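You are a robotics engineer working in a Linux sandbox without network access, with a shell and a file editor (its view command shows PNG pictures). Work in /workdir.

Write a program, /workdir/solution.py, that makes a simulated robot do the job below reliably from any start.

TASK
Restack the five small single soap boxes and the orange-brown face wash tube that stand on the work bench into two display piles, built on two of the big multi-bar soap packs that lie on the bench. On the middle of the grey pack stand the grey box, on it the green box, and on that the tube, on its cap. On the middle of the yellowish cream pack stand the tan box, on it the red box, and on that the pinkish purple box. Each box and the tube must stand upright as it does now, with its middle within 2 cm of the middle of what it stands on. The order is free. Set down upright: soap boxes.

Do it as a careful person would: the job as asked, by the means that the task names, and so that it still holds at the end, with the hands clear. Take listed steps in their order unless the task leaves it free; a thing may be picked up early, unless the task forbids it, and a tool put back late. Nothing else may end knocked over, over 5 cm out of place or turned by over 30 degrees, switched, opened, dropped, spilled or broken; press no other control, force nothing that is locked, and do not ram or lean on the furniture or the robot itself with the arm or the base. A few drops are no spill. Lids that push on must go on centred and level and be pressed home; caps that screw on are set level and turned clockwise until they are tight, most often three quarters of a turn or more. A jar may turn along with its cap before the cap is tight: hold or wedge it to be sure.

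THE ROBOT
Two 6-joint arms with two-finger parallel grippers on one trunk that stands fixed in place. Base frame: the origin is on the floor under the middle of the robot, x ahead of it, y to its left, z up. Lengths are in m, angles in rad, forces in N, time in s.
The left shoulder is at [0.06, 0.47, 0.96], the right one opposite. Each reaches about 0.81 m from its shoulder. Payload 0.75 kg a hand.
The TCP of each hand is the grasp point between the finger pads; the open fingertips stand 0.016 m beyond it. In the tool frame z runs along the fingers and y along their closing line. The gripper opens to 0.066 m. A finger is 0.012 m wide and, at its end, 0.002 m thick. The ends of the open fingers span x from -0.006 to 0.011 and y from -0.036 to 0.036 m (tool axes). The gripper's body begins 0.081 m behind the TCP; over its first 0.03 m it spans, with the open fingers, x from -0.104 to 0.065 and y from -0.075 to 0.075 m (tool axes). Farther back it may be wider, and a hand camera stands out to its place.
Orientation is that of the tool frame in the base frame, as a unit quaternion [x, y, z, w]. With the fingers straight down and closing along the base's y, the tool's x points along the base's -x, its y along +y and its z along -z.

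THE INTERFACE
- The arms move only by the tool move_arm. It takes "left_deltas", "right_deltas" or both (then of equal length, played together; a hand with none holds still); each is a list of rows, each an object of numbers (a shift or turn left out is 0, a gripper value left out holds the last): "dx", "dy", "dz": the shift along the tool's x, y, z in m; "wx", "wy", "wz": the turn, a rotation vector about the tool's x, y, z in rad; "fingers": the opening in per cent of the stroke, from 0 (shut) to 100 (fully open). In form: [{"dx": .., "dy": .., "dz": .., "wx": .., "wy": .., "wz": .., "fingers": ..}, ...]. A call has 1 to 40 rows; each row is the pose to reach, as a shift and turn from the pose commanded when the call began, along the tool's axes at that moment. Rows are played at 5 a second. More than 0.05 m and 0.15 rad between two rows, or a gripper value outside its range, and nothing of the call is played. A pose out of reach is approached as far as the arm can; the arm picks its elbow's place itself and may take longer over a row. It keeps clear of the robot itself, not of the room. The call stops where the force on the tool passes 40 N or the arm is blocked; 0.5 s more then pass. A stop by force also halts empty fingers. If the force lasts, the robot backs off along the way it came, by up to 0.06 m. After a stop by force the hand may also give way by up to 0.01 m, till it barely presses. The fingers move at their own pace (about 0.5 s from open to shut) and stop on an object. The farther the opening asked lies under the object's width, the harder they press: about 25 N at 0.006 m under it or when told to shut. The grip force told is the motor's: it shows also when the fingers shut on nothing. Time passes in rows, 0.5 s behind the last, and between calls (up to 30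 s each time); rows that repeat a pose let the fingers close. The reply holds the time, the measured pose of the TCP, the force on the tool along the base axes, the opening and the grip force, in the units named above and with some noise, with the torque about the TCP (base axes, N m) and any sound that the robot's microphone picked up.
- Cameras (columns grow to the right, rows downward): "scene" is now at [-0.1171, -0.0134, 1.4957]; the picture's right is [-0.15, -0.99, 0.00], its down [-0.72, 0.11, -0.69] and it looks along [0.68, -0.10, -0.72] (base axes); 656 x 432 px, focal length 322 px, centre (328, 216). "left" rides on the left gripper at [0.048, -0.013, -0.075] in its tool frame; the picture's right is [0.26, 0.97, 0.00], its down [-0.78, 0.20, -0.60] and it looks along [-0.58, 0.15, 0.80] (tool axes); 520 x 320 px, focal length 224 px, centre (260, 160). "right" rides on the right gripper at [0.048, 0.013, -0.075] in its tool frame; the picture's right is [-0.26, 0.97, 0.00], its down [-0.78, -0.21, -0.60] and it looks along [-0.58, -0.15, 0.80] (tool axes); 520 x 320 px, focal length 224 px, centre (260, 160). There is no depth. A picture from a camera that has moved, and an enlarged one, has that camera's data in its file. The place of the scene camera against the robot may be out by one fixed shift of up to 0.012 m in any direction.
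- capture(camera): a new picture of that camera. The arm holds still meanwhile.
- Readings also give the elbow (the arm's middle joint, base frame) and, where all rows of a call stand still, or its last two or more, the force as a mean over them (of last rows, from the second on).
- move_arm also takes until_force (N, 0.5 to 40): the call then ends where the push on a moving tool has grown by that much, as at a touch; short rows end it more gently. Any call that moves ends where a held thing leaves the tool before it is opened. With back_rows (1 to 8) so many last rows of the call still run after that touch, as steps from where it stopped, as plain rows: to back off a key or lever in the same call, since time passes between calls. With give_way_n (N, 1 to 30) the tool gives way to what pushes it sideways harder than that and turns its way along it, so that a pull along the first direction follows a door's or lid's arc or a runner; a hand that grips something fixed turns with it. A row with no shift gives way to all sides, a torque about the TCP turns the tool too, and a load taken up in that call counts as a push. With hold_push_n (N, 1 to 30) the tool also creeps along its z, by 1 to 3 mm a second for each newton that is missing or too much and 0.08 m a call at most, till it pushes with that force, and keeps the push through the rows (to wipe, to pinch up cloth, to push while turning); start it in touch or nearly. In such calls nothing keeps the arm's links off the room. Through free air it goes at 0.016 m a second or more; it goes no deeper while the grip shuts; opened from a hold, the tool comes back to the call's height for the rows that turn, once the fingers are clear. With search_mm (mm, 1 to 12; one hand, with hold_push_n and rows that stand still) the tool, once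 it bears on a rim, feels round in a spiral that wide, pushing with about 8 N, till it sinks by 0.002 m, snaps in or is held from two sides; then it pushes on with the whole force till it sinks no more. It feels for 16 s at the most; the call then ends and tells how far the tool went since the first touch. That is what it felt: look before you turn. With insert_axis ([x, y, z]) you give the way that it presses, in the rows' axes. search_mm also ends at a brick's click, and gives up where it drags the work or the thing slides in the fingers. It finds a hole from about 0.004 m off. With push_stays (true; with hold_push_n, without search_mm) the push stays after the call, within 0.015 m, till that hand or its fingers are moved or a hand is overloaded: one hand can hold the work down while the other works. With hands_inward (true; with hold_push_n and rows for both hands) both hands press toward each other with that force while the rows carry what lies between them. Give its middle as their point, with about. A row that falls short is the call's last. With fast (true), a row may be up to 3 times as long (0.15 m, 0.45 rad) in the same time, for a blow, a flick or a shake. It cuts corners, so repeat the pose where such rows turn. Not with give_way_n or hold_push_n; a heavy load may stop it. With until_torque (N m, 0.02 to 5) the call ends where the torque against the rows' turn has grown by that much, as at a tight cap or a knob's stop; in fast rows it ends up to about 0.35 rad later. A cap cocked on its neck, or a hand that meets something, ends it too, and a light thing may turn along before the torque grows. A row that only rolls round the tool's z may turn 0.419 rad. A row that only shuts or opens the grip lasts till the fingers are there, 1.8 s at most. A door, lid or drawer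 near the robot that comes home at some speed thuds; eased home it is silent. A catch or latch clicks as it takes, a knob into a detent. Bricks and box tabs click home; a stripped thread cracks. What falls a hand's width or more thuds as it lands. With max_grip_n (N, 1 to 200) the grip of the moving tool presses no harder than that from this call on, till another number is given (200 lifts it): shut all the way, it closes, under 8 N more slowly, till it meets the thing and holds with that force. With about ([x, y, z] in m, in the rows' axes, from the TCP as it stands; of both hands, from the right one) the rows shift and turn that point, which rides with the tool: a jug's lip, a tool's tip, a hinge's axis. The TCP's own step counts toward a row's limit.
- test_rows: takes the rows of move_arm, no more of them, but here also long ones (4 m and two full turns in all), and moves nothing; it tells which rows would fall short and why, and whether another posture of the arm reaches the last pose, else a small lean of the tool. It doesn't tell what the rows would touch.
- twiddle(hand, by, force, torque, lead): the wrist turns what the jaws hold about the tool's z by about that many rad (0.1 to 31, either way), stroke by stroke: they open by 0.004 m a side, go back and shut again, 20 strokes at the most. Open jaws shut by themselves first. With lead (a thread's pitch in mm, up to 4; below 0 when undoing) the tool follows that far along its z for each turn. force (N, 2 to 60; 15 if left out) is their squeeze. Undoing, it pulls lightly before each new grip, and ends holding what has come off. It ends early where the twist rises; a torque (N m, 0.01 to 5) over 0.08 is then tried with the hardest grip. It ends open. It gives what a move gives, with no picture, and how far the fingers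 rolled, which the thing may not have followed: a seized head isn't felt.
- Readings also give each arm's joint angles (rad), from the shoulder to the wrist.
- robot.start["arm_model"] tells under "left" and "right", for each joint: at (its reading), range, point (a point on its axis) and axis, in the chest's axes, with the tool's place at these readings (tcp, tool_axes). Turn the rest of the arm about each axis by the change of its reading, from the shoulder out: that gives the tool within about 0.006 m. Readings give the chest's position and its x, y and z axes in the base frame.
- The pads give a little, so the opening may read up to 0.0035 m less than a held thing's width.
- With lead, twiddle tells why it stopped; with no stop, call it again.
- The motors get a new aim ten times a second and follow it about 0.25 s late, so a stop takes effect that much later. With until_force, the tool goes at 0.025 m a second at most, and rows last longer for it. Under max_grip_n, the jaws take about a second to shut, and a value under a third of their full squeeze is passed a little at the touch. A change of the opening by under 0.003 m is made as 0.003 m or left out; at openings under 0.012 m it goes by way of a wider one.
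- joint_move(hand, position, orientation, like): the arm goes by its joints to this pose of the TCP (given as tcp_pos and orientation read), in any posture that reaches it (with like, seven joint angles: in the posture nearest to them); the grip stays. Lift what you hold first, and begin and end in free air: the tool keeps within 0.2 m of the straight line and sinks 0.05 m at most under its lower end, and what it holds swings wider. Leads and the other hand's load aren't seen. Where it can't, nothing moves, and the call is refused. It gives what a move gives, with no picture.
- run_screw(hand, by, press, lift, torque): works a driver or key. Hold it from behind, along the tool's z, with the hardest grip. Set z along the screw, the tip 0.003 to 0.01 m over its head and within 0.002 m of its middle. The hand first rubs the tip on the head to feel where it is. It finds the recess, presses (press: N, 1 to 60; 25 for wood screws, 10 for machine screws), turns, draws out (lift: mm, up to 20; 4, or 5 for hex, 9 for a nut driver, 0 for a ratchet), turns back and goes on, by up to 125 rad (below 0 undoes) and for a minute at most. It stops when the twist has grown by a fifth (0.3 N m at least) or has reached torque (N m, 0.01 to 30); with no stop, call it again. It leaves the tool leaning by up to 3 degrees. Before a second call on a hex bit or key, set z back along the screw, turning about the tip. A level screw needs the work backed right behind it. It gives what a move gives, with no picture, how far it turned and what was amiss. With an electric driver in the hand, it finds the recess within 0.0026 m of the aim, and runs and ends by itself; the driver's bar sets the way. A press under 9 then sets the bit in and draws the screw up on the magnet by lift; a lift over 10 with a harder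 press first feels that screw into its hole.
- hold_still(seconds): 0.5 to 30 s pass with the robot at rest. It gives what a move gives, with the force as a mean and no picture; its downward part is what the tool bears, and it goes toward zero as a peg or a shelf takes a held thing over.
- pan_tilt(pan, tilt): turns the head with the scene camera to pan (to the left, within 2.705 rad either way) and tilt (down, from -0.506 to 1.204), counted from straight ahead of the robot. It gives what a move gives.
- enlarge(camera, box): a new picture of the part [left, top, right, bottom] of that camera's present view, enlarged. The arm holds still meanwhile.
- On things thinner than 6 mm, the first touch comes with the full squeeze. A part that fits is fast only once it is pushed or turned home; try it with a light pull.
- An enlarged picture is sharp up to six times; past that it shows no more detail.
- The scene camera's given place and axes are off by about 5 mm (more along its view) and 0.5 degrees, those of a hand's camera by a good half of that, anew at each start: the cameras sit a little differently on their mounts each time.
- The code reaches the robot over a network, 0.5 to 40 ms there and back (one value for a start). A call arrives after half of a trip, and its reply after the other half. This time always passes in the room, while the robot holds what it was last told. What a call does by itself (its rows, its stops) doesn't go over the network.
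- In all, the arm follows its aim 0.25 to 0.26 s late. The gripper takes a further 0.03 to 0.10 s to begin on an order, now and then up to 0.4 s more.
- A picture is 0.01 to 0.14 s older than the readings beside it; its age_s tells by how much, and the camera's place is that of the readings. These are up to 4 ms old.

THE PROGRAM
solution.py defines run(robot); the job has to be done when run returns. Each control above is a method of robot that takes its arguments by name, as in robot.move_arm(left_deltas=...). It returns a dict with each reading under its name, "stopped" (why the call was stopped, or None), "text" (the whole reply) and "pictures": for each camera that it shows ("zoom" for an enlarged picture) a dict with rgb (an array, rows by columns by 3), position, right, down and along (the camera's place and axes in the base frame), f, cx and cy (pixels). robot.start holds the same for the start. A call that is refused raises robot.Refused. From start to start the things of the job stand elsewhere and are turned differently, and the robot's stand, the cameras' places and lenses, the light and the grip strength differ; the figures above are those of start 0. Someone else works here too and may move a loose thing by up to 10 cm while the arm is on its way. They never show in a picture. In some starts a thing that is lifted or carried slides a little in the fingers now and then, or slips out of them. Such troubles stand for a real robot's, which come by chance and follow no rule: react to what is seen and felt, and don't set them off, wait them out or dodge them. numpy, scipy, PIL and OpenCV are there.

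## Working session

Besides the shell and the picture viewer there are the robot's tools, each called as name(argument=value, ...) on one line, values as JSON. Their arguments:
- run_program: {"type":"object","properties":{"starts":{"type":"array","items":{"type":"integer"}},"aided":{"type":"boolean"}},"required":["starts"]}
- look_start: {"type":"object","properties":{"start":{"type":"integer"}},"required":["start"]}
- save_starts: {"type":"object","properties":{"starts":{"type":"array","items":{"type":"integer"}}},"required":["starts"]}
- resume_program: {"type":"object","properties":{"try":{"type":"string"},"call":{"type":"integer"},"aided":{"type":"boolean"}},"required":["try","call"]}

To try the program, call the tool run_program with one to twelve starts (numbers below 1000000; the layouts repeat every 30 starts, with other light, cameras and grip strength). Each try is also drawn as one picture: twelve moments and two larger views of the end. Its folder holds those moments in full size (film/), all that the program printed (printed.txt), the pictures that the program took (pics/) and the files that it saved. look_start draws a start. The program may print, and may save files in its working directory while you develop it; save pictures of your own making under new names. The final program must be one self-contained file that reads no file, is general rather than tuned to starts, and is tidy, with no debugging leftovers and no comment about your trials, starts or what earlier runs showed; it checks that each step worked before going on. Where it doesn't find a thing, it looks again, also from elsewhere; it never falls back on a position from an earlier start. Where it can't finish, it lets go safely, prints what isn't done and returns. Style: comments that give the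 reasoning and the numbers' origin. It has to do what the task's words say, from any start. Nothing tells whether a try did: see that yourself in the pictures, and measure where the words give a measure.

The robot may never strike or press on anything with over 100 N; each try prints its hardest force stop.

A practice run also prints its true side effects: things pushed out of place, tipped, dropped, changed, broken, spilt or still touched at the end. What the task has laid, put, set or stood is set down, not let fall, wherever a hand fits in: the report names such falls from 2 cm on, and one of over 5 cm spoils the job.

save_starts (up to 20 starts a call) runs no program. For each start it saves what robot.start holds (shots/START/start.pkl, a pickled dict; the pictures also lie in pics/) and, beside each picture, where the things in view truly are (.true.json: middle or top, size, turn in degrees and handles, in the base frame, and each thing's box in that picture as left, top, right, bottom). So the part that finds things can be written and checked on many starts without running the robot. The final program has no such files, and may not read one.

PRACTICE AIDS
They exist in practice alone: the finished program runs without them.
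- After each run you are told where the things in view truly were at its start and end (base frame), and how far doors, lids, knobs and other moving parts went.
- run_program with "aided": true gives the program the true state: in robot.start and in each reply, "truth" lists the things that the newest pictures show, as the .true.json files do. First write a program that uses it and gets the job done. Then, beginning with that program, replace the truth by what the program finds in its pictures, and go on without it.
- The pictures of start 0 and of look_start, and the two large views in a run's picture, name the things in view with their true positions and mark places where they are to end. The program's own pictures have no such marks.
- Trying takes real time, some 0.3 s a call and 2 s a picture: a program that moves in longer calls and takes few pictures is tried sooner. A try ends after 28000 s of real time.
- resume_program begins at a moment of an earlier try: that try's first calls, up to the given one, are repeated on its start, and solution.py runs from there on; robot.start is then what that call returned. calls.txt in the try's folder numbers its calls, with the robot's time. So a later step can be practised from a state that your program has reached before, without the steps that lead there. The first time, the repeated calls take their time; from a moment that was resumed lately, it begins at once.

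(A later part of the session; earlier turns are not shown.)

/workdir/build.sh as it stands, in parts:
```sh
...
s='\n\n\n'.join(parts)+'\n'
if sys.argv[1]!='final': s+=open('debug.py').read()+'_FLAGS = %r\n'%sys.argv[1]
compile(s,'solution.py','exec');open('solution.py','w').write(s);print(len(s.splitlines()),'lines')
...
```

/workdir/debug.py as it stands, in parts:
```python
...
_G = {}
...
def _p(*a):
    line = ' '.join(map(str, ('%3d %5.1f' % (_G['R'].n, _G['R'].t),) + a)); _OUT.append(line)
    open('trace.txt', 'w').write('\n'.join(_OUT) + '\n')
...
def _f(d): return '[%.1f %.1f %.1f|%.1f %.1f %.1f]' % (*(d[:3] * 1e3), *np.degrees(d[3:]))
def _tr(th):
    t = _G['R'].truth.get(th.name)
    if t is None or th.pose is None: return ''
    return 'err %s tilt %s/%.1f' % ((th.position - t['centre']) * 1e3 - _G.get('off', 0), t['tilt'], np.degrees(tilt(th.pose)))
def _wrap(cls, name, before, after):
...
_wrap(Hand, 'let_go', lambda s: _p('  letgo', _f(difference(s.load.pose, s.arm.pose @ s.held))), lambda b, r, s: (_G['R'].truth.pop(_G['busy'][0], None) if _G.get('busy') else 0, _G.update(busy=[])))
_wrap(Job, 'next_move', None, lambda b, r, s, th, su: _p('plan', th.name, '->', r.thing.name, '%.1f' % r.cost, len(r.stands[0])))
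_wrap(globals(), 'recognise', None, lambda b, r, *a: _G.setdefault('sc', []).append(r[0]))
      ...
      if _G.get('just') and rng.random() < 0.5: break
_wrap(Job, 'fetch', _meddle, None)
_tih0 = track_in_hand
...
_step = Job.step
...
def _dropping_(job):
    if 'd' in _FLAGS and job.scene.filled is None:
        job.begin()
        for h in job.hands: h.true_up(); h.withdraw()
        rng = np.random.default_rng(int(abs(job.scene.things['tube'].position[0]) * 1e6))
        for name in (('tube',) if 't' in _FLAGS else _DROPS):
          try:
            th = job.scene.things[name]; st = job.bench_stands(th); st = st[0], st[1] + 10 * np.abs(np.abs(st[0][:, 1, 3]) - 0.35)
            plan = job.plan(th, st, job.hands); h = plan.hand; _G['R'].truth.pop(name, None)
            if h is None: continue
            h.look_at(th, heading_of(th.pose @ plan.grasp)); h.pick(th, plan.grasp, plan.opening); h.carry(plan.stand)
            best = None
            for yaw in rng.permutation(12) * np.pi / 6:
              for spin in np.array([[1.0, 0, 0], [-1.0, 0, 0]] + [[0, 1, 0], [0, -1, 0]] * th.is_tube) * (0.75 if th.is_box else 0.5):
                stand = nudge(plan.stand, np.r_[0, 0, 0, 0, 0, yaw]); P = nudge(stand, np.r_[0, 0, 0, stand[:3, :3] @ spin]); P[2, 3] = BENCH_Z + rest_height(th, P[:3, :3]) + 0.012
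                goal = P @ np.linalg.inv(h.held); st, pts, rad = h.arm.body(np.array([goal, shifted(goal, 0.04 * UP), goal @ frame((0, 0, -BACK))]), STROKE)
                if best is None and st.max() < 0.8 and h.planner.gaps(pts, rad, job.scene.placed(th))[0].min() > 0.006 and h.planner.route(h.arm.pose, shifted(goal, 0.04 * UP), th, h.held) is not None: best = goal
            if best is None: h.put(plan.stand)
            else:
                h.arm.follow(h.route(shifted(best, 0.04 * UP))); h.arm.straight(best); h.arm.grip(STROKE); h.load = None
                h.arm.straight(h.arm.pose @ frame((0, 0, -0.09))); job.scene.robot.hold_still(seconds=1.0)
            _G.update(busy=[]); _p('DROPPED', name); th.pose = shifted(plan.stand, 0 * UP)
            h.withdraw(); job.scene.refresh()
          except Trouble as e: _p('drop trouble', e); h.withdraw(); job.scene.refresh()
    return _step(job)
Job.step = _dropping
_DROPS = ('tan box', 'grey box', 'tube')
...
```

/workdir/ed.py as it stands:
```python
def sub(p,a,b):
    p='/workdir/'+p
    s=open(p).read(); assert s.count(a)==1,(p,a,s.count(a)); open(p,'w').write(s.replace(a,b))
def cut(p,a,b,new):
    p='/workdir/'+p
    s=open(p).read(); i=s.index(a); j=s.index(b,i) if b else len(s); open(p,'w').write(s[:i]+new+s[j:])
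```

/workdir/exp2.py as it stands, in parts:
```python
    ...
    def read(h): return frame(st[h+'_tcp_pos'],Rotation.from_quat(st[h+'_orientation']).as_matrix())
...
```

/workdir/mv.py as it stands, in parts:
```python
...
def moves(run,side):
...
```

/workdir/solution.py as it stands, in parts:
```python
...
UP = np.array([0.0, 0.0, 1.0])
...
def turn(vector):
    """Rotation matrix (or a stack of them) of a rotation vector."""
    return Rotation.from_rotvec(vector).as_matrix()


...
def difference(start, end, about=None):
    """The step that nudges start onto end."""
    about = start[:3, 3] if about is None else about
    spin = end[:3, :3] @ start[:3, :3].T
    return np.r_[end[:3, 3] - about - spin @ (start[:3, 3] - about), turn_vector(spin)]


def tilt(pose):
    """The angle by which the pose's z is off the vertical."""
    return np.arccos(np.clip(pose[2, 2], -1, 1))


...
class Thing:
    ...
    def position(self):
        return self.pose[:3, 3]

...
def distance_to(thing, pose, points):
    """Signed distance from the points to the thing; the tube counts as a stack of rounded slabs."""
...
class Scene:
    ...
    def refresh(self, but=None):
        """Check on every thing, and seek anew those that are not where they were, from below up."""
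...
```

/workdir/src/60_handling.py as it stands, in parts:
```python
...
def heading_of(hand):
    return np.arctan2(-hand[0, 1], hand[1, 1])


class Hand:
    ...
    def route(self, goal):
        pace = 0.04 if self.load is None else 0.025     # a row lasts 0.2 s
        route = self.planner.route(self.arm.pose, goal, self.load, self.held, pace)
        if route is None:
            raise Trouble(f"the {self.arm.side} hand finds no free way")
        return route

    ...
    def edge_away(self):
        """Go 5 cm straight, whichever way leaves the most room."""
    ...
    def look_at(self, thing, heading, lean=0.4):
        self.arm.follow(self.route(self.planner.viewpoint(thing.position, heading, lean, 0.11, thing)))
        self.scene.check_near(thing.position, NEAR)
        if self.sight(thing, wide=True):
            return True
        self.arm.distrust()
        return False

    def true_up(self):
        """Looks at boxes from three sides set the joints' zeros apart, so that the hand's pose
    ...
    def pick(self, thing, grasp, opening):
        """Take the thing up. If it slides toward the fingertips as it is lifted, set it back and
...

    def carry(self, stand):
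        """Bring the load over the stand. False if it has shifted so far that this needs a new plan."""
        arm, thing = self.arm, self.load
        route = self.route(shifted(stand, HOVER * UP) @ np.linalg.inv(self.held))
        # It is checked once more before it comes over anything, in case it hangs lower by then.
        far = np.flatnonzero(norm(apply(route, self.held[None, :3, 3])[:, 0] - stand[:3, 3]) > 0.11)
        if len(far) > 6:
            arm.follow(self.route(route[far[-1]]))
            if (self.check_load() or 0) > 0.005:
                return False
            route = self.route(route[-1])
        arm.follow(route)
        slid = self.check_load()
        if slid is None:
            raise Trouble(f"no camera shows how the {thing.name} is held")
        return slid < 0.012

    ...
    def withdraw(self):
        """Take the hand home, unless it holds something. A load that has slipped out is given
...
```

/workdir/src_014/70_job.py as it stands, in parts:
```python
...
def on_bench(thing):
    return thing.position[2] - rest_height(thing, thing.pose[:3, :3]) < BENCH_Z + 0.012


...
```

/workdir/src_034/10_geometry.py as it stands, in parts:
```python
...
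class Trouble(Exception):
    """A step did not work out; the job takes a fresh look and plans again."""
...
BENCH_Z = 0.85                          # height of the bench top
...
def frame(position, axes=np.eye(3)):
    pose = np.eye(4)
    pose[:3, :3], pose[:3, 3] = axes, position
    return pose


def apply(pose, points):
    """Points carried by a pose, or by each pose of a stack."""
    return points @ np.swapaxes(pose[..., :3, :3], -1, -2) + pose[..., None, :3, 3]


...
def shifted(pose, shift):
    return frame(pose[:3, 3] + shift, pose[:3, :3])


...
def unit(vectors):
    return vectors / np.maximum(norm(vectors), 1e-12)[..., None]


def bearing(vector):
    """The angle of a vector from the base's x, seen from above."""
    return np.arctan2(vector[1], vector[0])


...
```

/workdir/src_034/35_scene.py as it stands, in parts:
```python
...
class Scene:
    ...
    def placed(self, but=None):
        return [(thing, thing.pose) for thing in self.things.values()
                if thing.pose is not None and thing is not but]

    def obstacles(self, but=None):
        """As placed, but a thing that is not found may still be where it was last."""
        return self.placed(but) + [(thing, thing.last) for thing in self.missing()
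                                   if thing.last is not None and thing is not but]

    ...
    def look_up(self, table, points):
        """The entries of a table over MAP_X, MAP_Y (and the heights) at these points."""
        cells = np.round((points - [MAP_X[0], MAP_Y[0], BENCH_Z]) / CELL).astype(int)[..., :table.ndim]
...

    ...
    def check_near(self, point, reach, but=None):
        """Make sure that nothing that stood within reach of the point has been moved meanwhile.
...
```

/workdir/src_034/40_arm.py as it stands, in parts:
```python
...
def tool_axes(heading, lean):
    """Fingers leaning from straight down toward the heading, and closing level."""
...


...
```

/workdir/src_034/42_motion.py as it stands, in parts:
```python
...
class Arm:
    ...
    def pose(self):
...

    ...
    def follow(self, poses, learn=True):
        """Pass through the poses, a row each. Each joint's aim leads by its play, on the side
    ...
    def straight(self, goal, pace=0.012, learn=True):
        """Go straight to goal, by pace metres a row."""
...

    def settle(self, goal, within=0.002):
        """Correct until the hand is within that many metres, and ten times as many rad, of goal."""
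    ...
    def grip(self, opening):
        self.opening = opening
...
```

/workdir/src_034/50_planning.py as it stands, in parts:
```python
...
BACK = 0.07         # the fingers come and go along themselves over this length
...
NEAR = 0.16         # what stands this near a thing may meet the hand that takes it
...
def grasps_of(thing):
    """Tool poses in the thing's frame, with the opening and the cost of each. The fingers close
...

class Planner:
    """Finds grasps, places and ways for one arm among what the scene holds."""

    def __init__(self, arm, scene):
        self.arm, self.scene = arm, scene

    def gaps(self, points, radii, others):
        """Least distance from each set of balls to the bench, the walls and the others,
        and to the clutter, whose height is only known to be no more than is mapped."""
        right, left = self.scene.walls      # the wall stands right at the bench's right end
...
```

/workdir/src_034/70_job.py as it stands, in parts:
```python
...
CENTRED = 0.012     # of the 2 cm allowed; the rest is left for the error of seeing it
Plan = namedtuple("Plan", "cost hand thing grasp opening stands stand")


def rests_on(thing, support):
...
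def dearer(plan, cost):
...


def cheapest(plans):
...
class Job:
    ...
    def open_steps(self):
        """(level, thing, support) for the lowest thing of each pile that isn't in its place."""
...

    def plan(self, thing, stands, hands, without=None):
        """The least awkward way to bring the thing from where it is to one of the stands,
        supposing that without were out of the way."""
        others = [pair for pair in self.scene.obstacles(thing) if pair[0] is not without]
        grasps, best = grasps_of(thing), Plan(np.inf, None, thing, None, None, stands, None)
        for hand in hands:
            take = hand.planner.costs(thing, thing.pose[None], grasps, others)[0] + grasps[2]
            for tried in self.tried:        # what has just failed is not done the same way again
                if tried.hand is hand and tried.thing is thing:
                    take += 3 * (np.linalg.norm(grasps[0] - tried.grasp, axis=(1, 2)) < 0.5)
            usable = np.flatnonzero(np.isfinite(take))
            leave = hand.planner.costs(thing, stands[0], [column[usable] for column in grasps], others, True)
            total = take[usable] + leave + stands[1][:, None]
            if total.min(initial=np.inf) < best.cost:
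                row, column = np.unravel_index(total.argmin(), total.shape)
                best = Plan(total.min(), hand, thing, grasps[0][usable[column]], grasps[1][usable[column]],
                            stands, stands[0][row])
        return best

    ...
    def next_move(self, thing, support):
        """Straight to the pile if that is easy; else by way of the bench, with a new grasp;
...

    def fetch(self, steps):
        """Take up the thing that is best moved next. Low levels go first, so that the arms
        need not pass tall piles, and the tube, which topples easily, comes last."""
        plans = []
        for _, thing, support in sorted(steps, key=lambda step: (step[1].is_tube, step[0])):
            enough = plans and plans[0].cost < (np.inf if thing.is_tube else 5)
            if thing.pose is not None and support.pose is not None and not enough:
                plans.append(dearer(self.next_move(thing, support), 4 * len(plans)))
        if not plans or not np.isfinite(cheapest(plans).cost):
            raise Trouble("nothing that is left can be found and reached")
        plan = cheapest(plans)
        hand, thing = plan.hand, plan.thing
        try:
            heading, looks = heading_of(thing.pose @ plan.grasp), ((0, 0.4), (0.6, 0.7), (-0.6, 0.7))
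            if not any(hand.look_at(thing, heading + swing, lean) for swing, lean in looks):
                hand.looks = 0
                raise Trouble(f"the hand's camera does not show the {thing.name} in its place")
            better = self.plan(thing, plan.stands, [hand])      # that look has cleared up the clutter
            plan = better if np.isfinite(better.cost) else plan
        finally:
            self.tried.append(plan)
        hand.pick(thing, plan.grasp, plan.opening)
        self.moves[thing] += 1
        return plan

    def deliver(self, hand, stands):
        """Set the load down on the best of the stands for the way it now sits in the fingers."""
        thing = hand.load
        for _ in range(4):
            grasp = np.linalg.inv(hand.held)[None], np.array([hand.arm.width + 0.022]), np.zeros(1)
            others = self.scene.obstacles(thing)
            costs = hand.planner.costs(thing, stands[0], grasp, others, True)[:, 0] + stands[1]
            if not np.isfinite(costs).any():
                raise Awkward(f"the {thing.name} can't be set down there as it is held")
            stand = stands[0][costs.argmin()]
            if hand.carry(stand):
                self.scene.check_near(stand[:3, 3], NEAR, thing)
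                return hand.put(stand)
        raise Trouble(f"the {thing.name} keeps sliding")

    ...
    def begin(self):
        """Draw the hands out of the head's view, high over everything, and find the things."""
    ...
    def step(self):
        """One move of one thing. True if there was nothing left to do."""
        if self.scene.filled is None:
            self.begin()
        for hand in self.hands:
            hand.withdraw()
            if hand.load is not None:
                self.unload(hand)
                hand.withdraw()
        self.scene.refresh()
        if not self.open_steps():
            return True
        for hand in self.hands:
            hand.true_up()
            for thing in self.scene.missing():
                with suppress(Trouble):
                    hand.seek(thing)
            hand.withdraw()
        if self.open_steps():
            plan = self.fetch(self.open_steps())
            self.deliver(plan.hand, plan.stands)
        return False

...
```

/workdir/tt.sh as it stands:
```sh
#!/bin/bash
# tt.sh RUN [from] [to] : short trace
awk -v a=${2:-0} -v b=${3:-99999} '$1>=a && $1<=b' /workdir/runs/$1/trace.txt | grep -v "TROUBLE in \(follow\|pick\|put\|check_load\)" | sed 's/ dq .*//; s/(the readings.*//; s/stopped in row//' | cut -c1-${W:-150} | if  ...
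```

```bash
cd /workdir && cat src/40_arm.py | head -20; cp -r src src_035a && python - <<'P'
from ed import *
sub('src/50_planning.py','''class Planner:
''','''def pushes_of(thing, way):
    """As grasps_of, but to push the thing that way along the bench. The fingertips come just behind
    it, too low to tip it, and 2 cm apart so that it does not swerve."""
    behind = (thing.shape.corners @ (way @ thing.pose[:3, :3])).min() - 0.007
    tips = np.r_[(thing.position + behind * way)[:2], BENCH_Z + 0.016]
    poses = np.array([frame(tips, tool_axes(bearing(way) + half, sign * lean)) @ frame((0, 0, -0.016))
                      for half, sign in ((0, 1), (np.pi, -1)) for lean in (0.35, 0.5, 0.7, 0.9)])
    return np.linalg.inv(thing.pose) @ poses, np.full(len(poses), 0.02), np.zeros(len(poses))


class Planner:
''')
sub('src/60_handling.py','''    def carry(self, stand):
''','''    def shove(self, thing, push, opening, stand):
        """Push the thing along the bench to the stand, and draw back."""
        arm = self.arm
        arm.follow(self.route(thing.pose @ push @ frame((0, 0, -BACK))))
        self.scene.check_near(thing.position, NEAR)
        arm.grip(opening)
        arm.straight(thing.pose @ push)
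        arm.settle(thing.pose @ push)
        thing.pose = stand
        arm.straight(stand @ push, 0.006, learn=False)
        arm.straight(arm.pose @ frame((0, 0, -BACK)))

    def carry(self, stand):
''')
sub('src/70_job.py','''    def plan(self, thing, stands, hands, without=None):
        """The least awkward way to bring the thing from where it is to one of the stands,
        supposing that without were out of the way."""
        others = [pair for pair in self.scene.obstacles(thing) if pair[0] is not without]
        grasps, best = grasps_of(thing), Plan(np.inf, None, thing, None, None, stands, None)
''','''    def plan(self, thing, stands, hands, without=None, grasps=None):
        """The least awkward way to bring the thing from where it is to one of the stands,
        supposing that without were out of the way."""
        others = [pair for pair in self.scene.obstacles(thing) if pair[0] is not without]
        grasps, best = grasps or grasps_of(thing), Plan(np.inf, None, thing, None, None, stands, None)
''')
cut('src/70_job.py','    def fetch(self, steps):','    def deliver(self','''    def shoves(self, thing):
        """If the thing has come to lie where no grasp fits it: for each of its sides, the
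        plan to push it on until one does."""
        grasps, others, axes = grasps_of(thing), self.scene.obstacles(thing), thing.pose[:3, :3].T

        def take(stands):
            return np.min([hand.planner.costs(thing, stands, grasps, others) for hand in self.hands], (0, 2))

        if np.isfinite(take(thing.pose[None])[0]):
            return
        for way in (unit(axis * [1, 1, 0]) for axis in np.r_[axes, -axes] if abs(axis[2]) < 0.5):
            far = np.arange(13) * 0.01
            stands = np.array([shifted(thing.pose, length * way) for length in far])
            spots = apply(stands, thing.spots)
            gaps = np.minimum(*self.hands[0].planner.gaps(spots, 0.0, others))
            # It may graze what it touches, but not press on into it, nor go over the bench's edge.
            free = (gaps > min(gaps[0], 0.004) - 0.003) & self.scene.look_up(self.scene.on_bench, spots).all(1)
            costs = np.where(np.logical_and.accumulate(free), take(stands) + 30 * far, np.inf)
            yield self.plan(thing, (stands, costs), self.hands, grasps=pushes_of(thing, way))

    def choose(self, steps):
        """The best plans for the open steps. Low levels go first, so that the arms need not
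        pass tall piles, and the tube, which topples easily, comes last."""
        plans = []
        for _, thing, support in sorted(steps, key=lambda step: (step[1].is_tube, step[0])):
            enough = plans and plans[0].cost < (np.inf if thing.is_tube else 5)
            if thing.pose is not None and support.pose is not None and not enough:
                plans.append(dearer(self.next_move(thing, support), 4 * len(plans)))
        return plans

    def approach(self, plan):
        """Bring the hand to where its own camera confirms the thing's place."""
        hand, thing = plan.hand, plan.thing
        heading, looks = heading_of(thing.pose @ plan.grasp), ((0, 0.4), (0.6, 0.7), (-0.6, 0.7))
        if not any(hand.look_at(thing, heading + swing, lean) for swing, lean in looks):
            hand.looks = 0
            raise Trouble(f"the hand's camera does not show the {thing.name} in its place")

    def move(self, plan):
        hand, thing = plan.hand, plan.thing
        try:
            self.approach(plan)
            better = self.plan(thing, plan.stands, [hand])      # that look has cleared up the clutter
            plan = better if np.isfinite(better.cost) else plan
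        finally:
            self.tried.append(plan)
        hand.pick(thing, plan.grasp, plan.opening)
        self.moves[thing] += 1
        self.deliver(hand, plan.stands)

    def unwedge(self):
        """The last resort, when nothing that is left can be taken up."""
        loose = [thing for thing, _ in self.scene.placed() if on_bench(thing) and not thing.is_pack]
        plan = cheapest([plan for thing in loose if self.moves[thing] < 6 for plan in self.shoves(thing)])
        if plan is None:
            raise Trouble("nothing that is left can be found and reached")
        self.tried.append(plan)
        self.approach(plan)
        self.moves[plan.thing] += 1
        plan.hand.shove(plan.thing, plan.grasp, plan.opening, plan.stand)

''')
P
grep -n "cheapest" src/*.py
```

```text
# ---------------------------------------------------------------- the arms

def tool_axes(heading, lean):
    """Fingers leaning from straight down toward the heading, and closing level."""
    return turn(heading * UP) @ turn([0, np.pi - lean, 0])


class Links:
    """An arm's kinematics, from the model that the robot gives of itself."""

    def __init__(self, model, chest):
        points = np.array(model["point"])
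        self.shoulder = points[1] + chest
        self.upper = norm(points[3] - points[1])
        self.fore = norm(points[5] - points[3])
        self.hand = norm(model["tcp"] - points[5])
        # The upper arm is cranked: it leans forward by this much when its joint reads zero.
        self.crank = np.arccos(unit(points[3] - points[1])[2]) * np.sign(
            np.cross(UP, points[3] - points[1]) @ model["axis"][1]) - model["at"][1]
        self.low, self.high = np.delete(model["range"], 2, axis=0).T
src/70_job.py:27:def cheapest(plans):
src/70_job.py:149:            least, movable = cheapest(plans).cost, on_bench(other) and not other.is_pack
src/70_job.py:154:        return cheapest(plans)
src/70_job.py:209:        plan = cheapest([plan for thing in loose if self.moves[thing] < 6 for plan in self.shoves(thing)])
```

```bash
cd /workdir && python - <<'P'
from ed import *
sub('src/70_job.py','''def cheapest(plans):
    return min(plans, key=lambda plan: plan.cost)
''','''def cheapest(plans):
    return min(plans, key=lambda plan: plan.cost, default=NO_PLAN)
''')
sub('src/70_job.py','''Plan = namedtuple("Plan", "cost hand thing grasp opening stands stand")
''','''Plan = namedtuple("Plan", "cost hand thing grasp opening stands stand")
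NO_PLAN = Plan(np.inf, *[None] * 6)
''')
sub('src/70_job.py','''grasps or grasps_of(thing), Plan(np.inf, None, thing, None, None, stands, None)''','''grasps or grasps_of(thing), NO_PLAN''')
sub('src/70_job.py','''        """The best plans for the open steps. Low levels go first, so that the arms need not
        pass tall piles, and the tube, which topples easily, comes last."""''','''        """The move that is best made next. Low levels go first, so that the arms need not
        pass tall piles, and the tube, which topples easily, comes last."""''')
sub('src/70_job.py','''4 * len(plans)))
        return plans
''','''4 * len(plans)))
        return cheapest(plans)
''')
sub('src/70_job.py','''        plan = cheapest([plan for thing in loose if self.moves[thing] < 6 for plan in self.shoves(thing)])
        if plan is None:
''','''        plan = cheapest(plan for thing in loose if self.moves[thing] < 6 for plan in self.shoves(thing))
        if not np.isfinite(plan.cost):
''')
sub('src/70_job.py','''            plan = self.fetch(self.open_steps())
            self.deliver(plan.hand, plan.stands)
''','''            plan = self.choose(self.open_steps())
            if np.isfinite(plan.cost):
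                self.move(plan)
            else:
                self.unwedge()
''')
sub('src/70_job.py','''            free = (gaps > min(gaps[0], 0.004) - 0.003) & self.scene.look_up(self.scene.on_bench, spots).all(1)
''','''            free = (gaps > min(gaps[0], 0.004) - 0.003) & scene.look_up(scene.on_bench, spots).all(1)
''')
sub('src/70_job.py','''        grasps, others, axes = grasps_of(thing), self.scene.obstacles(thing), thing.pose[:3, :3].T
''','''        scene, grasps, axes = self.scene, grasps_of(thing), thing.pose[:3, :3].T
        others, far = scene.obstacles(thing), np.arange(13) * 0.01
''')
sub('src/70_job.py','''            far = np.arange(13) * 0.01
            stands''','''            stands''')
sub('src/60_handling.py','''        arm = self.arm
        arm.follow(self.route(thing.pose @ push @ frame((0, 0, -BACK))))
        self.scene.check_near(thing.position, NEAR)
        arm.grip(opening)
        arm.straight(thing.pose @ push)
        arm.settle(thing.pose @ push)
        thing.pose = stand
        arm.straight(stand @ push, 0.006, learn=False)
        arm.straight(arm.pose @ frame((0, 0, -BACK)))
''','''        arm = self.arm
        arm.opening = opening
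        arm.follow(self.route(thing.pose @ push @ frame((0, 0, -BACK))))
        self.scene.check_near(thing.position, NEAR)
        arm.straight(thing.pose @ push)
        arm.settle(thing.pose @ push)
        arm.straight(stand @ push @ frame((0, 0, 0)), 0.006, learn=False)
        thing.pose = stand
        arm.straight(arm.pose @ frame((0, 0, -BACK)))
        self.edge_away()        # the fingers need more room to open again
'''.replace(' @ frame((0, 0, 0))',''))
sub('debug.py',"_wrap(Job, 'fetch', _meddle, None)","_wrap(Job, 'choose', _meddle, None)\n_wrap(Hand, 'shove', lambda s, th, g, o, st: (_G.update(busy=[th.name]), _p('SHOVE', s.arm.side, th.name, 'lean %.0f' % np.degrees(np.arccos(-(th.pose @ g)[2, 2])), th.position * 1e3, _f(difference(th.pose, st)))), lambda *a: _G.update(busy=[]))")
sub('debug.py',"r.thing.name, '%.1f' % r.cost, len(r.stands[0])))","r.thing and r.thing.name, '%.1f' % r.cost, r.stands and len(r.stands[0])))")
sub('debug.py',"""    return _step(job)
Job.step""","""    if 'b' in _FLAGS and not _G.get('blocked'):
        _G['blocked'] = True
        if job.scene.filled is None:
            job.begin()
            for h in job.hands: h.true_up(); h.withdraw()
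        rng = np.random.default_rng(int(abs(job.scene.things['tube'].position[0]) * 1e6)); S = job.scene; done = 0
        for th in [S.things[n] for n in rng.permutation([n for n in S.things if n.endswith('box')] + ['tube'] * ('u' in _FLAGS))]:
          try:
            if th.pose is None or done >= 2: continue
            def wedge(pose):
                keep, th.pose = th.pose, pose; out = []
                try:
                    for axis in np.r_[pose[:3, :3].T, -pose[:3, :3].T]:
                        if abs(axis[2]) > 0.5: continue
                        way = unit(axis * [1, 1, 0]); st = np.array([shifted(pose, d * way) for d in np.arange(0, 0.2, 0.001)])
                        sp = apply(st, np.r_[th.spots, th.shape.corners]); g = np.min([distance_to(o, w, sp).min(1) for o, w in S.placed(th)], 0); c = S.look_up(S.clutter, sp).min(1)
                        if g.min() > 0 or c[:np.argmax(g <= 0) + 1].min() < 0.005: continue
                        end = st[np.argmax(g <= 0)]
                        if any(np.isfinite(h.planner.costs(th, end[None], grasps_of(th), S.obstacles(th))).any() for h in job.hands): continue
                        out.append(job.plan(th, (shifted(end, 0.006 * way)[None], np.zeros(1)), job.hands, grasps=pushes_of(th, way)))
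                finally: th.pose = keep
                return cheapest(out)
            plan = wedge(th.pose)
            if not np.isfinite(plan.cost) and tilt(th.pose) < 0.2 and th.is_box and 'd' not in _FLAGS:
                sts = []
                for pk in (S.things['grey pack'], S.things['cream pack']):
                    for k in range(4):
                        R_ = pk.pose[:3, :3] @ turn(k * np.pi / 2 * UP); out = R_[:, 1]
                        P = frame(np.r_[(pk.position + out * (pk.size[1 - k % 2] / 2 + 0.0185 + 0.035) + R_[:, 0] * rng.uniform(-0.015, 0.015))[:2], BENCH_Z + 0.032], R_ @ turn(rng.uniform(-0.15, 0.15) * UP))
                        sp = apply(P, th.spots)
                        if S.look_up(S.clutter, sp).min() > 0.02 and min(distance_to(o, w, sp).min() for o, w in S.placed(th)) > 0.02 and S.look_up(S.on_bench, sp).all() and wedge(P).cost < 15: sts += [P, P @ frame((0, 0, 0), turn(np.pi * UP))]
                if not sts: continue
                p = job.plan(th, (np.array(sts), np.zeros(len(sts))), job.hands)
                if p.cost > 15: continue
                job.move(p); p.hand.withdraw(); S.refresh(); plan = wedge(th.pose)
            if not np.isfinite(plan.cost): continue
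            job.approach(plan); plan.hand.shove(th, plan.grasp, plan.opening, plan.stand); plan.hand.withdraw(); S.refresh(); _p('WEDGED', th.name, _tr(th)); done += 1
          except Trouble as e:
            _p('wedge trouble', e)
            for h in job.hands: h.withdraw()
            S.refresh()
        job.tried = []
    return _step(job)
Job.step""")
P
./build.sh xb; python -c "import ast;ast.parse(open('solution.py').read())"
```

```text
2317 lines
```

run_program(starts=[176,3,14,22], aided=true)

```text
start 176: the program ran to its end; ended at 636 s after 533 calls; force stops 0; side effects: none; picture: runs/035_start176/film.png
truly, at the start (base frame, m): menthol soap box middle [0.46, 0.196, 0.882], turned 90.0 degrees; dusty rose soap pack middle [0.635, 0.232, 0.879], turned 96.0 degrees; shea soap box middle [0.434, 0.044, 0.882], turned 90.0 degrees; dusty lemon soap pack middle [0.508, -0.129, 0.878], turned -110.0 degrees; aloe soap box middle [0.564, 0.349, 0.882], turned 90.0 degrees; tulsi soap box middle [0.523, -0.293, 0.882], turned 90.0 degrees; honey soap box middle [0.578, -0.428, 0.882], turned 90.0 degrees; clay face wash tube middle [0.555, 0.445, 0.935], turned 158.0 degrees
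truly, at the end (base frame, m): menthol soap box middle [0.55, 0.195, 0.882], turned 91.0 degrees; dusty rose soap pack middle [0.635, 0.232, 0.879], turned 96.0 degrees; shea soap box middle [0.509, -0.125, 0.942], turned 56.0 degrees; dusty lemon soap pack middle [0.508, -0.128, 0.878], turned -110.0 degrees; aloe soap box middle [0.564, 0.349, 0.882], turned 90.0 degrees; tulsi soap box middle [0.491, -0.188, 0.882], turned 158.0 degrees; honey soap box middle [0.578, -0.428, 0.882], turned 90.0 degrees; clay face wash tube middle [0.555, 0.445, 0.935], turned 158.0 degrees
truly, parts that move: stamp's sprung foot slides from 0 (shut) to 12 (open) mm: -0 at the start, -0 to -0 on the way, -0 at the end; scan key slides from 0 (shut) to 2 (open) mm: -0 at the start, -0 to -0 on the way, -0 at the end; top pedestal drawer slides from 0 (shut) to 455 (open) mm: 0 at the start, 0 to 0 on the way, 0 at the end
Trouble: the hand's camera does not show the tan box in its place.
Trouble: the hand's camera does not show the tan box in its place.
Trouble: the hand's camera does not show the tan box in its place.
Trouble: the hand's camera does not show the tan box in its place.
Trouble: the hand's camera does not show the tan box in its place.
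Trouble: the hand's camera does not show the tan box in its place.
Trouble: the hand's camera does not show the tan box in its place.
Not done: the grey box is not seen to stand on the grey pack.
Not done: the green box is not seen to stand on the grey box.
Not done: the tube is not seen to stand on the green box.
Not done: the red box is not seen to stand on the tan box.
Not done: the purple box is not seen to stand on the red box.

start 3: the program ran to its end; ended at 574 s after 461 calls; force stops 0; side effects: none; picture: runs/035_start3/film.png
truly, at the start (base frame, m): menthol soap box middle [0.476, 0.185, 0.882], turned 90.0 degrees; dusty rose soap pack middle [0.614, 0.162, 0.879], turned 100.0 degrees; shea soap box middle [0.457, -0.073, 0.882], turned 90.0 degrees; dusty lemon soap pack middle [0.606, -0.03, 0.878], turned 113.0 degrees; aloe soap box middle [0.527, 0.428, 0.882], turned 90.0 degrees; tulsi soap box middle [0.421, -0.224, 0.882], turned 90.0 degrees; honey soap box middle [0.605, -0.274, 0.882], turned 90.0 degrees; clay face wash tube middle [0.614, 0.511, 0.935], turned -14.0 degrees
truly, at the end (base frame, m): menthol soap box middle [0.526, 0.185, 0.882], turned 90.0 degrees; dusty rose soap pack middle [0.615, 0.162, 0.879], turned 100.0 degrees; shea soap box middle [0.607, -0.031, 0.938], turned 121.0 degrees; dusty lemon soap pack middle [0.606, -0.03, 0.878], turned 113.0 degrees; aloe soap box middle [0.609, 0.22, 0.882], turned -165.0 degrees; tulsi soap box middle [0.61, -0.03, 1.002], turned 47.0 degrees; honey soap box middle [0.613, -0.029, 1.066], turned 54.0 degrees; clay face wash tube middle [0.614, 0.511, 0.935], turned -14.0 degrees
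truly, parts that move: stamp's sprung foot slides from 0 (shut) to 12 (open) mm: -0 at the start, -0 to -0 on the way, -0 at the end; scan key slides from 0 (shut) to 2 (open) mm: -0 at the start, -0 to -0 on the way, -0 at the end; print key slides from 0 (shut) to 2 (open) mm: -0 at the start, -0 to -0 on the way, -0 at the end; kitchen scale tare button slides from 0 (shut) to 2 (open) mm: -0 at the start, -0 to -0 on the way, -0 at the end; label printer lid turns from 0 (shut) to 105 (open) degrees: -0 at the start, -0 to -0 on the way, -0 at the end; top pedestal drawer slides from 0 (shut) to 455 (open) mm: 0 at the start, 0 to 0 on the way, 0 at the end
Trouble: nothing that is left can be found and reached.
Trouble: nothing that is left can be found and reached.
Trouble: nothing that is left can be found and reached.
Trouble: nothing that is left can be found and reached.
Trouble: nothing that is left can be found and reached.
Trouble: nothing that is left can be found and reached.
Trouble: nothing that is left can be found and reached.
Not done: the grey box is not seen to stand on the grey pack.
Not done: the green box is not seen to stand on the grey box.
Not done: the tube is not seen to stand on the green box.

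start 14: the program ran to its end; ended at 1457 s after 1041 calls; force stops 0; side effects: leaf box tipped; leaf box on the floor; picture: runs/035_start14/film.png
truly, at the start (base frame, m): menthol soap box middle [0.399, 0.17, 0.882], turned 90.0 degrees; dusty rose soap pack middle [0.491, 0.131, 0.879], turned -10.0 degrees; shea soap box middle [0.372, -0.119, 0.882], turned 90.0 degrees; dusty lemon soap pack middle [0.483, -0.113, 0.878], turned -84.0 degrees; aloe soap box middle [0.34, 0.306, 0.882], turned 90.0 degrees; tulsi soap box middle [0.319, -0.183, 0.882], turned 90.0 degrees; honey soap box middle [0.495, -0.38, 0.882], turned 90.0 degrees; clay face wash tube middle [0.451, 0.512, 0.935], turned 121.0 degrees
truly, at the end (base frame, m): menthol soap box middle [0.436, 0.17, 0.882], turned 89.0 degrees; dusty rose soap pack middle [0.491, 0.131, 0.879], turned -10.0 degrees; shea soap box middle [0.476, -0.109, 0.941], turned 68.0 degrees; dusty lemon soap pack middle [0.483, -0.112, 0.878], turned -83.0 degrees; aloe soap box middle [0.34, 0.306, 0.882], turned 90.0 degrees; honey soap box middle [0.483, -0.178, 0.882], turned 12.0 degrees; clay face wash tube middle [0.451, 0.512, 0.935], turned 121.0 degrees
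truly, parts that move: stamp's sprung foot slides from 0 (shut) to 12 (open) mm: -0 at the start, -0 to -0 on the way, -0 at the end; label printer lid turns from 0 (shut) to 105 (open) degrees: -0 at the start, -0 to -0 on the way, -0 at the end; print key slides from 0 (shut) to 2 (open) mm: -0 at the start, -0 to -0 on the way, -0 at the end; scan key slides from 0 (shut) to 2 (open) mm: -0 at the start, -0 to -0 on the way, -0 at the end; top pedestal drawer slides from 0 (shut) to 455 (open) mm: 0 at the start, 0 to 0 on the way, 0 at the end; kitchen scale tare button slides from 0 (shut) to 2 (open) mm: -0 at the start, -0 to -0 on the way, -0 at the end
Trouble: nothing that is left can be found and reached.
Trouble: nothing that is left can be found and reached.
Trouble: nothing that is left can be found and reached.
Trouble: nothing that is left can be found and reached.
Trouble: nothing that is left can be found and reached.
Trouble: nothing that is left can be found and reached.
Trouble: nothing that is left can be found and reached.
Not done: the grey box is not seen to stand on the grey pack.
Not done: the green box is not seen to stand on the grey box.
Not done: the tube is not seen to stand on the green box.
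Not done: the tan box is not seen to stand on the cream pack.
Not done: the red box is not seen to stand on the tan box.
Not done: the purple box is not seen to stand on the red box.

start 22: the program ran to its end; ended at 412 s after 399 calls; force stops 0; side effects: none; picture: runs/035_start22/film.png
truly, at the start (base frame, m): menthol soap box middle [0.449, 0.151, 0.882], turned 90.0 degrees; dusty rose soap pack middle [0.595, 0.264, 0.879], turned -16.0 degrees; shea soap box middle [0.458, -0.019, 0.882], turned 90.0 degrees; dusty lemon soap pack middle [0.605, 0.008, 0.878], turned -23.0 degrees; aloe soap box middle [0.472, 0.397, 0.882], turned 90.0 degrees; tulsi soap box middle [0.619, -0.275, 0.882], turned 90.0 degrees; honey soap box middle [0.458, -0.227, 0.882], turned 90.0 degrees; clay face wash tube middle [0.5, 0.481, 0.935], turned -1.0 degrees
truly, at the end (base frame, m): menthol soap box middle [0.541, 0.275, 0.882], turned -104.0 degrees; dusty rose soap pack middle [0.595, 0.264, 0.879], turned -16.0 degrees; shea soap box middle [0.607, 0.008, 0.938], turned 120.0 degrees; dusty lemon soap pack middle [0.605, 0.008, 0.878], turned -23.0 degrees; aloe soap box middle [0.472, 0.397, 0.882], turned 90.0 degrees; tulsi soap box middle [0.61, 0.01, 1.002], turned 59.0 degrees; honey soap box middle [0.612, 0.011, 1.066], turned 52.0 degrees; clay face wash tube middle [0.5, 0.481, 0.935], turned -1.0 degrees
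truly, parts that move: stamp's sprung foot slides from 0 (shut) to 12 (open) mm: -0 at the start, -0 to -0 on the way, -0 at the end; top pedestal drawer slides from 0 (shut) to 455 (open) mm: 0 at the start, 0 to 0 on the way, 0 at the end; scan key slides from 0 (shut) to 2 (open) mm: -0 at the start, -0 to -0 on the way, -0 at the end; kitchen scale tare button slides from 0 (shut) to 2 (open) mm: -0 at the start, -0 to -0 on the way, -0 at the end; print key slides from 0 (shut) to 2 (open) mm: -0 at the start, -0 to -0 on the way, -0 at the end; label printer lid turns from 0 (shut) to 105 (open) degrees: -0 at the start, -0 to -0 on the way, -0 at the end
Trouble: nothing that is left can be found and reached.
Trouble: nothing that is left can be found and reached.
Trouble: nothing that is left can be found and reached.
Trouble: nothing that is left can be found and reached.
Trouble: nothing that is left can be found and reached.
Trouble: nothing that is left can be found and reached.
Trouble: nothing that is left can be found and reached.
Not done: the grey box is not seen to stand on the grey pack.
Not done: the green box is not seen to stand on the grey box.
Not done: the tube is not seen to stand on the green box.
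```

```bash
cd /workdir && for r in 176 3 22; do echo == $r; W=150 ./tt.sh 035_start$r | grep -v "truth\|PUT\|SAYS Not" | awk '{k=$3$4$5$6$7$8; if (c[k]++<2) print}' | head -40; done
```

```text
== 176
 26  32.1   still grey box b0.55 a1 r0.47 err [-0.1  0.1 -0.3] tilt 0/0.0
 51  70.8 SHOVE left grey box lean 20 [466.2 198.3 881.7] [95.0 0.1 0.0|0.0 -0.0 -0.0]
 72  89.3 WEDGED grey box err [ 0.4  0.2 -0.3] tilt 0/0.0
 76  98.1 PICK right red box lean 15 head 90 [0. 0. 0.] 0.055
125 139.8 SHOVE right red box lean 20 [ 484.1 -215.1  882. ] [15.0 34.9 0.0|0.0 0.0 0.0]
145 155.4 WEDGED red box err [0.7 1.6 0. ] tilt 0/0.0
156 155.4 plan grey box -> None inf None
156 155.4 plan tan box -> tan box 3.9 48
159 167.0 PICK right tan box lean 30 head 90 [0. 0. 0.] 0.066
201 217.0   still tan box b0.28 a90 r0.28 err [-1.5 -3.8 -4.5] tilt 5/0.0
228 217.0   find tan box 1.08 known err [ 6.6  0.1 -5.3] tilt 5/0.0 [0.509, -0.125, 0.942] 5
228 217.0 plan grey box -> None inf None
228 217.0 plan red box -> tan box 2.8 168
233 247.2   MISS tan box [0.0 0.0 0.0|0.0 0.0 0.0] tan x0.05/33 creak0.80/64 greyx0.62/33
238 252.9   MISS tan box [0.0 0.0 0.0|0.0 0.0 0.0] tan x0.00/0 creak0.46/47
243 259.5 SAYS Trouble: the hand's camera does not show the tan box in its place.
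276 298.4 plan red box -> tan box 3.0 168
291 320.9 SAYS Trouble: the hand's camera does not show the tan box in its place.
471 552.9   still tan box b0.76 a6 r0.47 err [ 6.6 -0.  -5.3] tilt 5/0.0
475 556.8   still red box b0.00 a0 r0.47 err [ 0.4 -0.2  0. ] tilt 0/0.0
477 556.8   still cream pack b0.00 a0 r0.47 err [-0.2 -0.3 -0.5] tilt 0/0.0
533 636.2 real 932 s, cpu 229 s, pictures 395, mem 902
== 3
 21  27.0   still tube b0.24 a0 r0.47 err [1.3 0.1 0. ] tilt 0/0.0
 50  71.8 PICK left green box lean 15 head -90 [ 0.  0. 12.] 0.055
 53  75.7   still tube b0.54 a0 r0.47 err [1.3 0.1 0. ] tilt 0/0.0
111 132.8 SHOVE left green box lean 29 [593.4 244.1 882. ] [11.5 -35.2 -0.0|-0.0 -0.0 0.0]
125 150.5   still green box b1.25 a56 r0.00 err [ 1.6 -5.  -0. ] tilt 0/0.0
135 150.5   find green box 1.42 known err [ 1.1  0.  -0.3] tilt 0/0.0 [0.609, 0.22, 0.882] 0
135 150.5 WEDGED green box err [ 1.1  0.  -0.3] tilt 0/0.0
140 157.4 SHOVE left grey box lean 20 [470.8 179.  881.7] [55.0 0.1 0.0|0.0 0.0 0.0]
142 160.6   still green box b0.73 a1 r0.47 err [ 1.1  0.  -0.3] tilt 0/0.0
162 175.2 WEDGED grey box err [ 0.3  0.2 -0.3] tilt 0/0.0
173 175.2 plan grey box -> None inf None
173 175.2 plan tan box -> tan box 6.8 48
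178 200.9 PICK left tan box lean 60 head -90 [18.  0.  0.] 0.066
233 244.2 plan grey box -> None inf None
233 244.2 plan red box -> red box 6.0 48
236 266.6 PICK right red box lean 60 head 90 [ 0.  0. 12.] 0.066
287 308.9 plan purple box -> purple box 33.4 168
290 335.6 PICK right purple box lean 30 head 90 [0. 0. 0.] 0.066
338 375.7 plan purple box -> purple box 8.3 48
341 405.3 PICK right purple box lean 68 head 90 [-18.   0.  12.] 0.066
395 449.9 SAYS Trouble: nothing that is left can be found and reached.
406 449.9 SAYS Trouble: nothing that is left can be found and reached.
461 449.9 real 935 s, cpu 301 s, pictures 324, mem 636
== 22
 23  26.2   still tube b0.43 a0 r0.47 err [ 0.1 -0.5  0. ] tilt 0/0.0
 49  67.3 SHOVE right purple box lean 20 [ 446.8 -229.9  881.7] [130.0 0.1 -0.0|-0.0 -0.0 0.1]
 68  85.1 WEDGED purple box err [-0.1  0.  -0.3] tilt 0/0.0
 71  94.4 PICK left grey box lean 15 head -90 [ 0.  0. 12.] 0.055
127 154.5 SHOVE left grey box lean 20 [495.6 282.  882. ] [39.9 -9.6 -0.0|0.0 0.0 -0.1]
148 170.0 WEDGED grey box err [0.4 0.4 0. ] tilt 0/0.0
159 170.0 plan grey box -> None inf None
159 170.0 plan tan box -> tan box 4.5 48
163 184.8 PICK left tan box lean 60 head -90 [ 0.  0. 12.] 0.066
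217 230.1 plan grey box -> None inf None
217 230.1 plan red box -> red box 46.8 48
221 244.8 PICK right red box lean 60 head 90 [-18.   0.   0.] 0.066
274 294.5 plan purple box -> purple box 12.5 48
277 311.7 PICK right purple box lean 68 head 89 [-18.   0.  12.] 0.066
333 355.6 SAYS Trouble: nothing that is left can be found and reached.
344 355.6 SAYS Trouble: nothing that is left can be found and reached.
399 355.6 real 647 s, cpu 178 s, pictures 285, mem 620
```

```bash
cd /workdir && W=170 ./tt.sh 035_start14 | grep -v "PUT\|SAYS Not" | awk '/truth/{k=$5$6; if(k==p){next}; p=k} {k=$3$4$5$6$7$8; if (c[k]++<3) print}' | head -90
```

```text
 56  70.7 SHOVE left grey box lean 52 [402.7 182.2 881.7] [42.0 0.2 0.0|0.0 0.0 0.0]
 67  88.7 !! truth: grey box moved [0.399, 0.17, 0.882] -> [0.436, 0.17, 0.882] yaw 90.0->89.0 tilt 0
 77  88.7 WEDGED grey box err [-0.4 -0.5 -0.3] tilt 0/0.0
 80  99.7 PICK right purple box lean 15 head 90 [0. 0. 0.] 0.055
134 151.8 SHOVE right purple box lean 20 [ 495.7 -191.   882. ] [-8.1 33.0 0.0|0.0 0.0 0.0]
145 169.0 !! truth: purple box moved [0.491, -0.204, 0.882] -> [0.484, -0.176, 0.882] yaw 14.0->12.0 tilt 0
155 169.0 WEDGED purple box err [0.6 0.8 0. ] tilt 0/0.0
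166 169.0 plan grey box -> None inf None
166 169.0 plan tan box -> red box 18.1 168
170 194.8 PICK right red box lean 15 head 90 [-18.   0.   0.] 0.066
217 234.4 plan grey box -> None inf None
217 234.4 plan tan box -> tan box 10.2 48
222 255.5 PICK right tan box lean 23 head 90 [-18.   0.  12.] 0.055
275 299.4 plan grey box -> None inf None
275 299.4 plan red box -> red box 0.6 48
278 314.9 PICK right red box lean 30 head -60 [0. 0. 0.] 0.066
294 340.0     CAMS  15 b1.07 a47 e[ 1.  2. -0.] b1.28 a19 e[-3.  1.  3.] 2.7s
311 354.4   still tan box b0.41 a68 r0.42 err [ 4.8  0.6 -4.5] tilt 5/0.0
323 368.3   still tan box b0.51 a64 r0.51 err [ 4.1 -0.4 -4.5] tilt 5/0.0
331 368.3 plan purple box -> red box 1.5 168
335 386.3   still tan box b0.50 a64 r0.50 err [ 4.1 -0.4 -4.5] tilt 5/0.0
337 386.3 PICK right red box lean 30 head 61 [0. 0. 0.] 0.066
341 394.0   still tan box b0.47 a64 r0.50 err [ 4.1 -0.4 -4.5] tilt 5/0.0
351 400.9     CAMS BAD 5 b0.78 a21 e[ 6. -1. -4.] b1.13 a47 e[ 9.  0. -7.] 4.7s
354 407.4     CAMS BAD 0 b0.93 a21 e[ 5. -1. -4.] b1.19 a47 e[ 8.  0. -7.] 4.4s
357 417.7     CAMS BAD 1 b0.82 a21 e[ 9. -2. -2.] b0.89 a81 e[ 14.  -6. -13.] 4.9s
360 425.1     CAMS BAD 1 b0.87 a21 e[10. -2. -2.] b0.86 a81 e[ 14.  -6. -15.] 4.8s
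364 432.3     CAMS BAD 1 b0.90 a21 e[ 6. -2. -2.] b0.88 a80 e[  9.  -4. -10.] 4.8s
369 439.9     CAMS BAD 1 b0.91 a21 e[ 4. -2. -2.] b0.92 a79 e[ 7. -3. -8.] 4.2s
389 459.2 plan red box -> red box 0.6 48
392 474.3 PICK right red box lean 30 head 119 [0. 0. 0.] 0.066
425 520.5   still tan box b0.41 a67 r0.46 err [ 4.7  1.4 -4.5] tilt 5/0.0
435 535.4   still tan box b0.43 a63 r0.48 err [ 4.1  0.1 -4.5] tilt 5/0.0
443 535.4 plan purple box -> red box 1.3 168
447 552.7   still tan box b0.44 a64 r0.48 err [ 4.1  0.1 -4.5] tilt 5/0.0
449 552.7   MISS red box [0.0 0.0 0.0|0.0 0.0 0.0] red x0.15/57 tan x0.05/27 creak0.57/49 greyk0.40/83 greyx0.30/11
453 559.7   still tan box b0.43 a64 r0.48 err [ 4.1  0.1 -4.5] tilt 5/0.0
459 568.7   still tan box b0.42 a63 r0.48 err [ 4.1  0.1 -4.5] tilt 5/0.0
463 571.8   MISS red box [0.0 0.0 0.0|0.0 0.0 0.0] red x0.46/52
466 574.0   MISS red box [0.0 0.0 0.0|0.0 0.0 0.0] red x0.03/23
470 575.8     CAMS BAD 6 b0.00 a22 e[ 5. -6. -2.] b0.94 a51 e[ 11.   1. -10.] 5.0s
473 582.6     CAMS BAD 2 b0.57 a28 e[  3. -10. -12.] b0.97 a51 e[10.  0. -8.] 4.9s
476 592.8     CAMS BAD 16 b0.77 a25 e[ 8. -8. -7.] b0.87 a78 e[ 9. -2. -8.] 4.0s
479 600.5     CAMS BAD 0 b0.86 a25 e[ 7. -9. -8.] b0.68 a55 e[ 3. -2. -2.] 3.6s
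484 606.7     CAMS BAD 4 b0.80 a23 e[ 6. -5. -8.] b1.00 a56 e[ 1. -0. -0.] 3.1s
488 611.6     CAMS BAD 3 b0.84 a25 e[ 6. -2. -5.] b1.05 a56 e[ 3.  1. -1.] 3.4s
510 632.5 plan red box -> red box 0.7 48
531 672.1     CAMS BAD 6 b1.24 a28 e[ -5. -12.  -3.] b0.22 a3 e[-5. -7.  2.] 0.5s
534 674.4     CAMS BAD 0 b1.22 a28 e[ -5. -10.  -3.] b0.16 a4 e[-1. -7.  0.] 0.5s
537 679.2     CAMS BAD 1 b1.06 a28 e[  1. -10.  -3.] b1.15 a49 e[ 8. -3. -6.] 0.5s
540 683.2     CAMS BAD 0 b1.23 a28 e[ 6. -8. -1.] b1.42 a53 e[ 4. -0. -3.] 0.5s
553 690.4   still tan box b0.38 a66 r0.37 err [ 4.8  1.3 -4.5] tilt 5/0.0
563 704.6   still red box b0.94 a90 r0.00 err [ 0.6 -4.1 -3.5] tilt 5/0.0
565 704.6   still tan box b0.30 a90 r0.31 err [ 4.8  1.3 -4.5] tilt 5/0.0
568 704.6   still cream pack b0.58 a148 r0.58 err [-0.3 -0.2 -0.5] tilt 0/0.0
592 704.6   find tan box 0.89 known err [-4.4 -0.7  3.4] tilt 5/0.0 [0.482, -0.11, 0.942] 5
599 704.6   find red box 1.48 known err [-5.2  3.   3.8] tilt 5/0.0 [0.486, -0.105, 1.005] 5
599 704.6 plan purple box -> red box 1.2 168
637 782.2     CAMS BAD 2 b1.06 a22 e[-5.  7.  2.] b0.40 a33 e[-2.  5.  4.] 2.7s
640 787.4     CAMS BAD 3 b0.92 a22 e[-5.  7.  1.] b0.38 a33 e[-3.  6.  6.] 2.2s
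689 850.8     CAMS BAD 0 b1.03 a26 e[5. 2. 5.] b1.00 a17 e[ 5. -0. -1.] 0.4s
715 879.9 !! truth: tan box moved [0.482, -0.11, 0.942] -> [0.476, -0.109, 0.941] yaw 67.0->68.0 tilt 14
715 879.9   still red box b-0.02 a33 r-0.01 err [263.6 401.4 991.4] tilt 90/0.0
717 879.9   still tan box b0.26 a90 r0.26 err [ 1.7 -1.5  4.4] tilt 14/0.0
720 879.9   still cream pack b0.58 a148 r0.58 err [-0.2 -0.5 -0.5] tilt 0/0.0
744 879.9   find tan box 1.08 known err [-8.8  2.   4.4] tilt 14/0.0 [0.476, -0.109, 0.941] 14
770 879.9   find red box 0.55 known  [0.214, -0.512, 0.018] 90
772 924.5   find red box 0.43 known  [0.214, -0.512, 0.018] 90
776 948.0   find red box 0.58 known  [0.214, -0.512, 0.018] 90
778 963.0 plan tan box -> None inf None
778 963.0 SAYS Trouble: nothing that is left can be found and reached.
813 963.0   find red box 0.66 known  [0.214, -0.512, 0.018] 90
815 990.0   find red box 0.51 known  [0.214, -0.512, 0.018] 90
819 1006.1   find red box 0.56 known  [0.214, -0.512, 0.018] 90
821 1017.7 plan tan box -> None inf None
821 1017.7 SAYS Trouble: nothing that is left can be found and reached.
857 1017.7   find red box 0.66 known  [0.214, -0.512, 0.018] 90
859 1051.4   find red box 0.55 known  [0.214, -0.512, 0.018] 90
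863 1069.6   find red box 0.49 known  [0.214, -0.512, 0.018] 90
865 1089.6 plan tan box -> None inf None
865 1089.6 SAYS Trouble: nothing that is left can be found and reached.
901 1089.6   find red box 0.66 known  [0.214, -0.512, 0.018] 90
903 1134.3   find red box 0.43 known  [0.214, -0.512, 0.018] 90
907 1159.5   find red box 0.46 known  [0.214, -0.512, 0.018] 90
947 1226.2   find red box 0.50 known  [0.214, -0.512, 0.018] 90
951 1251.3   find red box 0.50 known  [0.214, -0.512, 0.018] 90
989 1271.0   find red box 0.65 known  [0.214, -0.512, 0.018] 90
991 1316.4   find red box 0.56 known  [0.214, -0.512, 0.018] 90
995 1339.8   find red box 0.50 known  [0.214, -0.512, 0.018] 90
1035 1406.3   find red box 0.43 known  [0.214, -0.512, 0.018] 90
```

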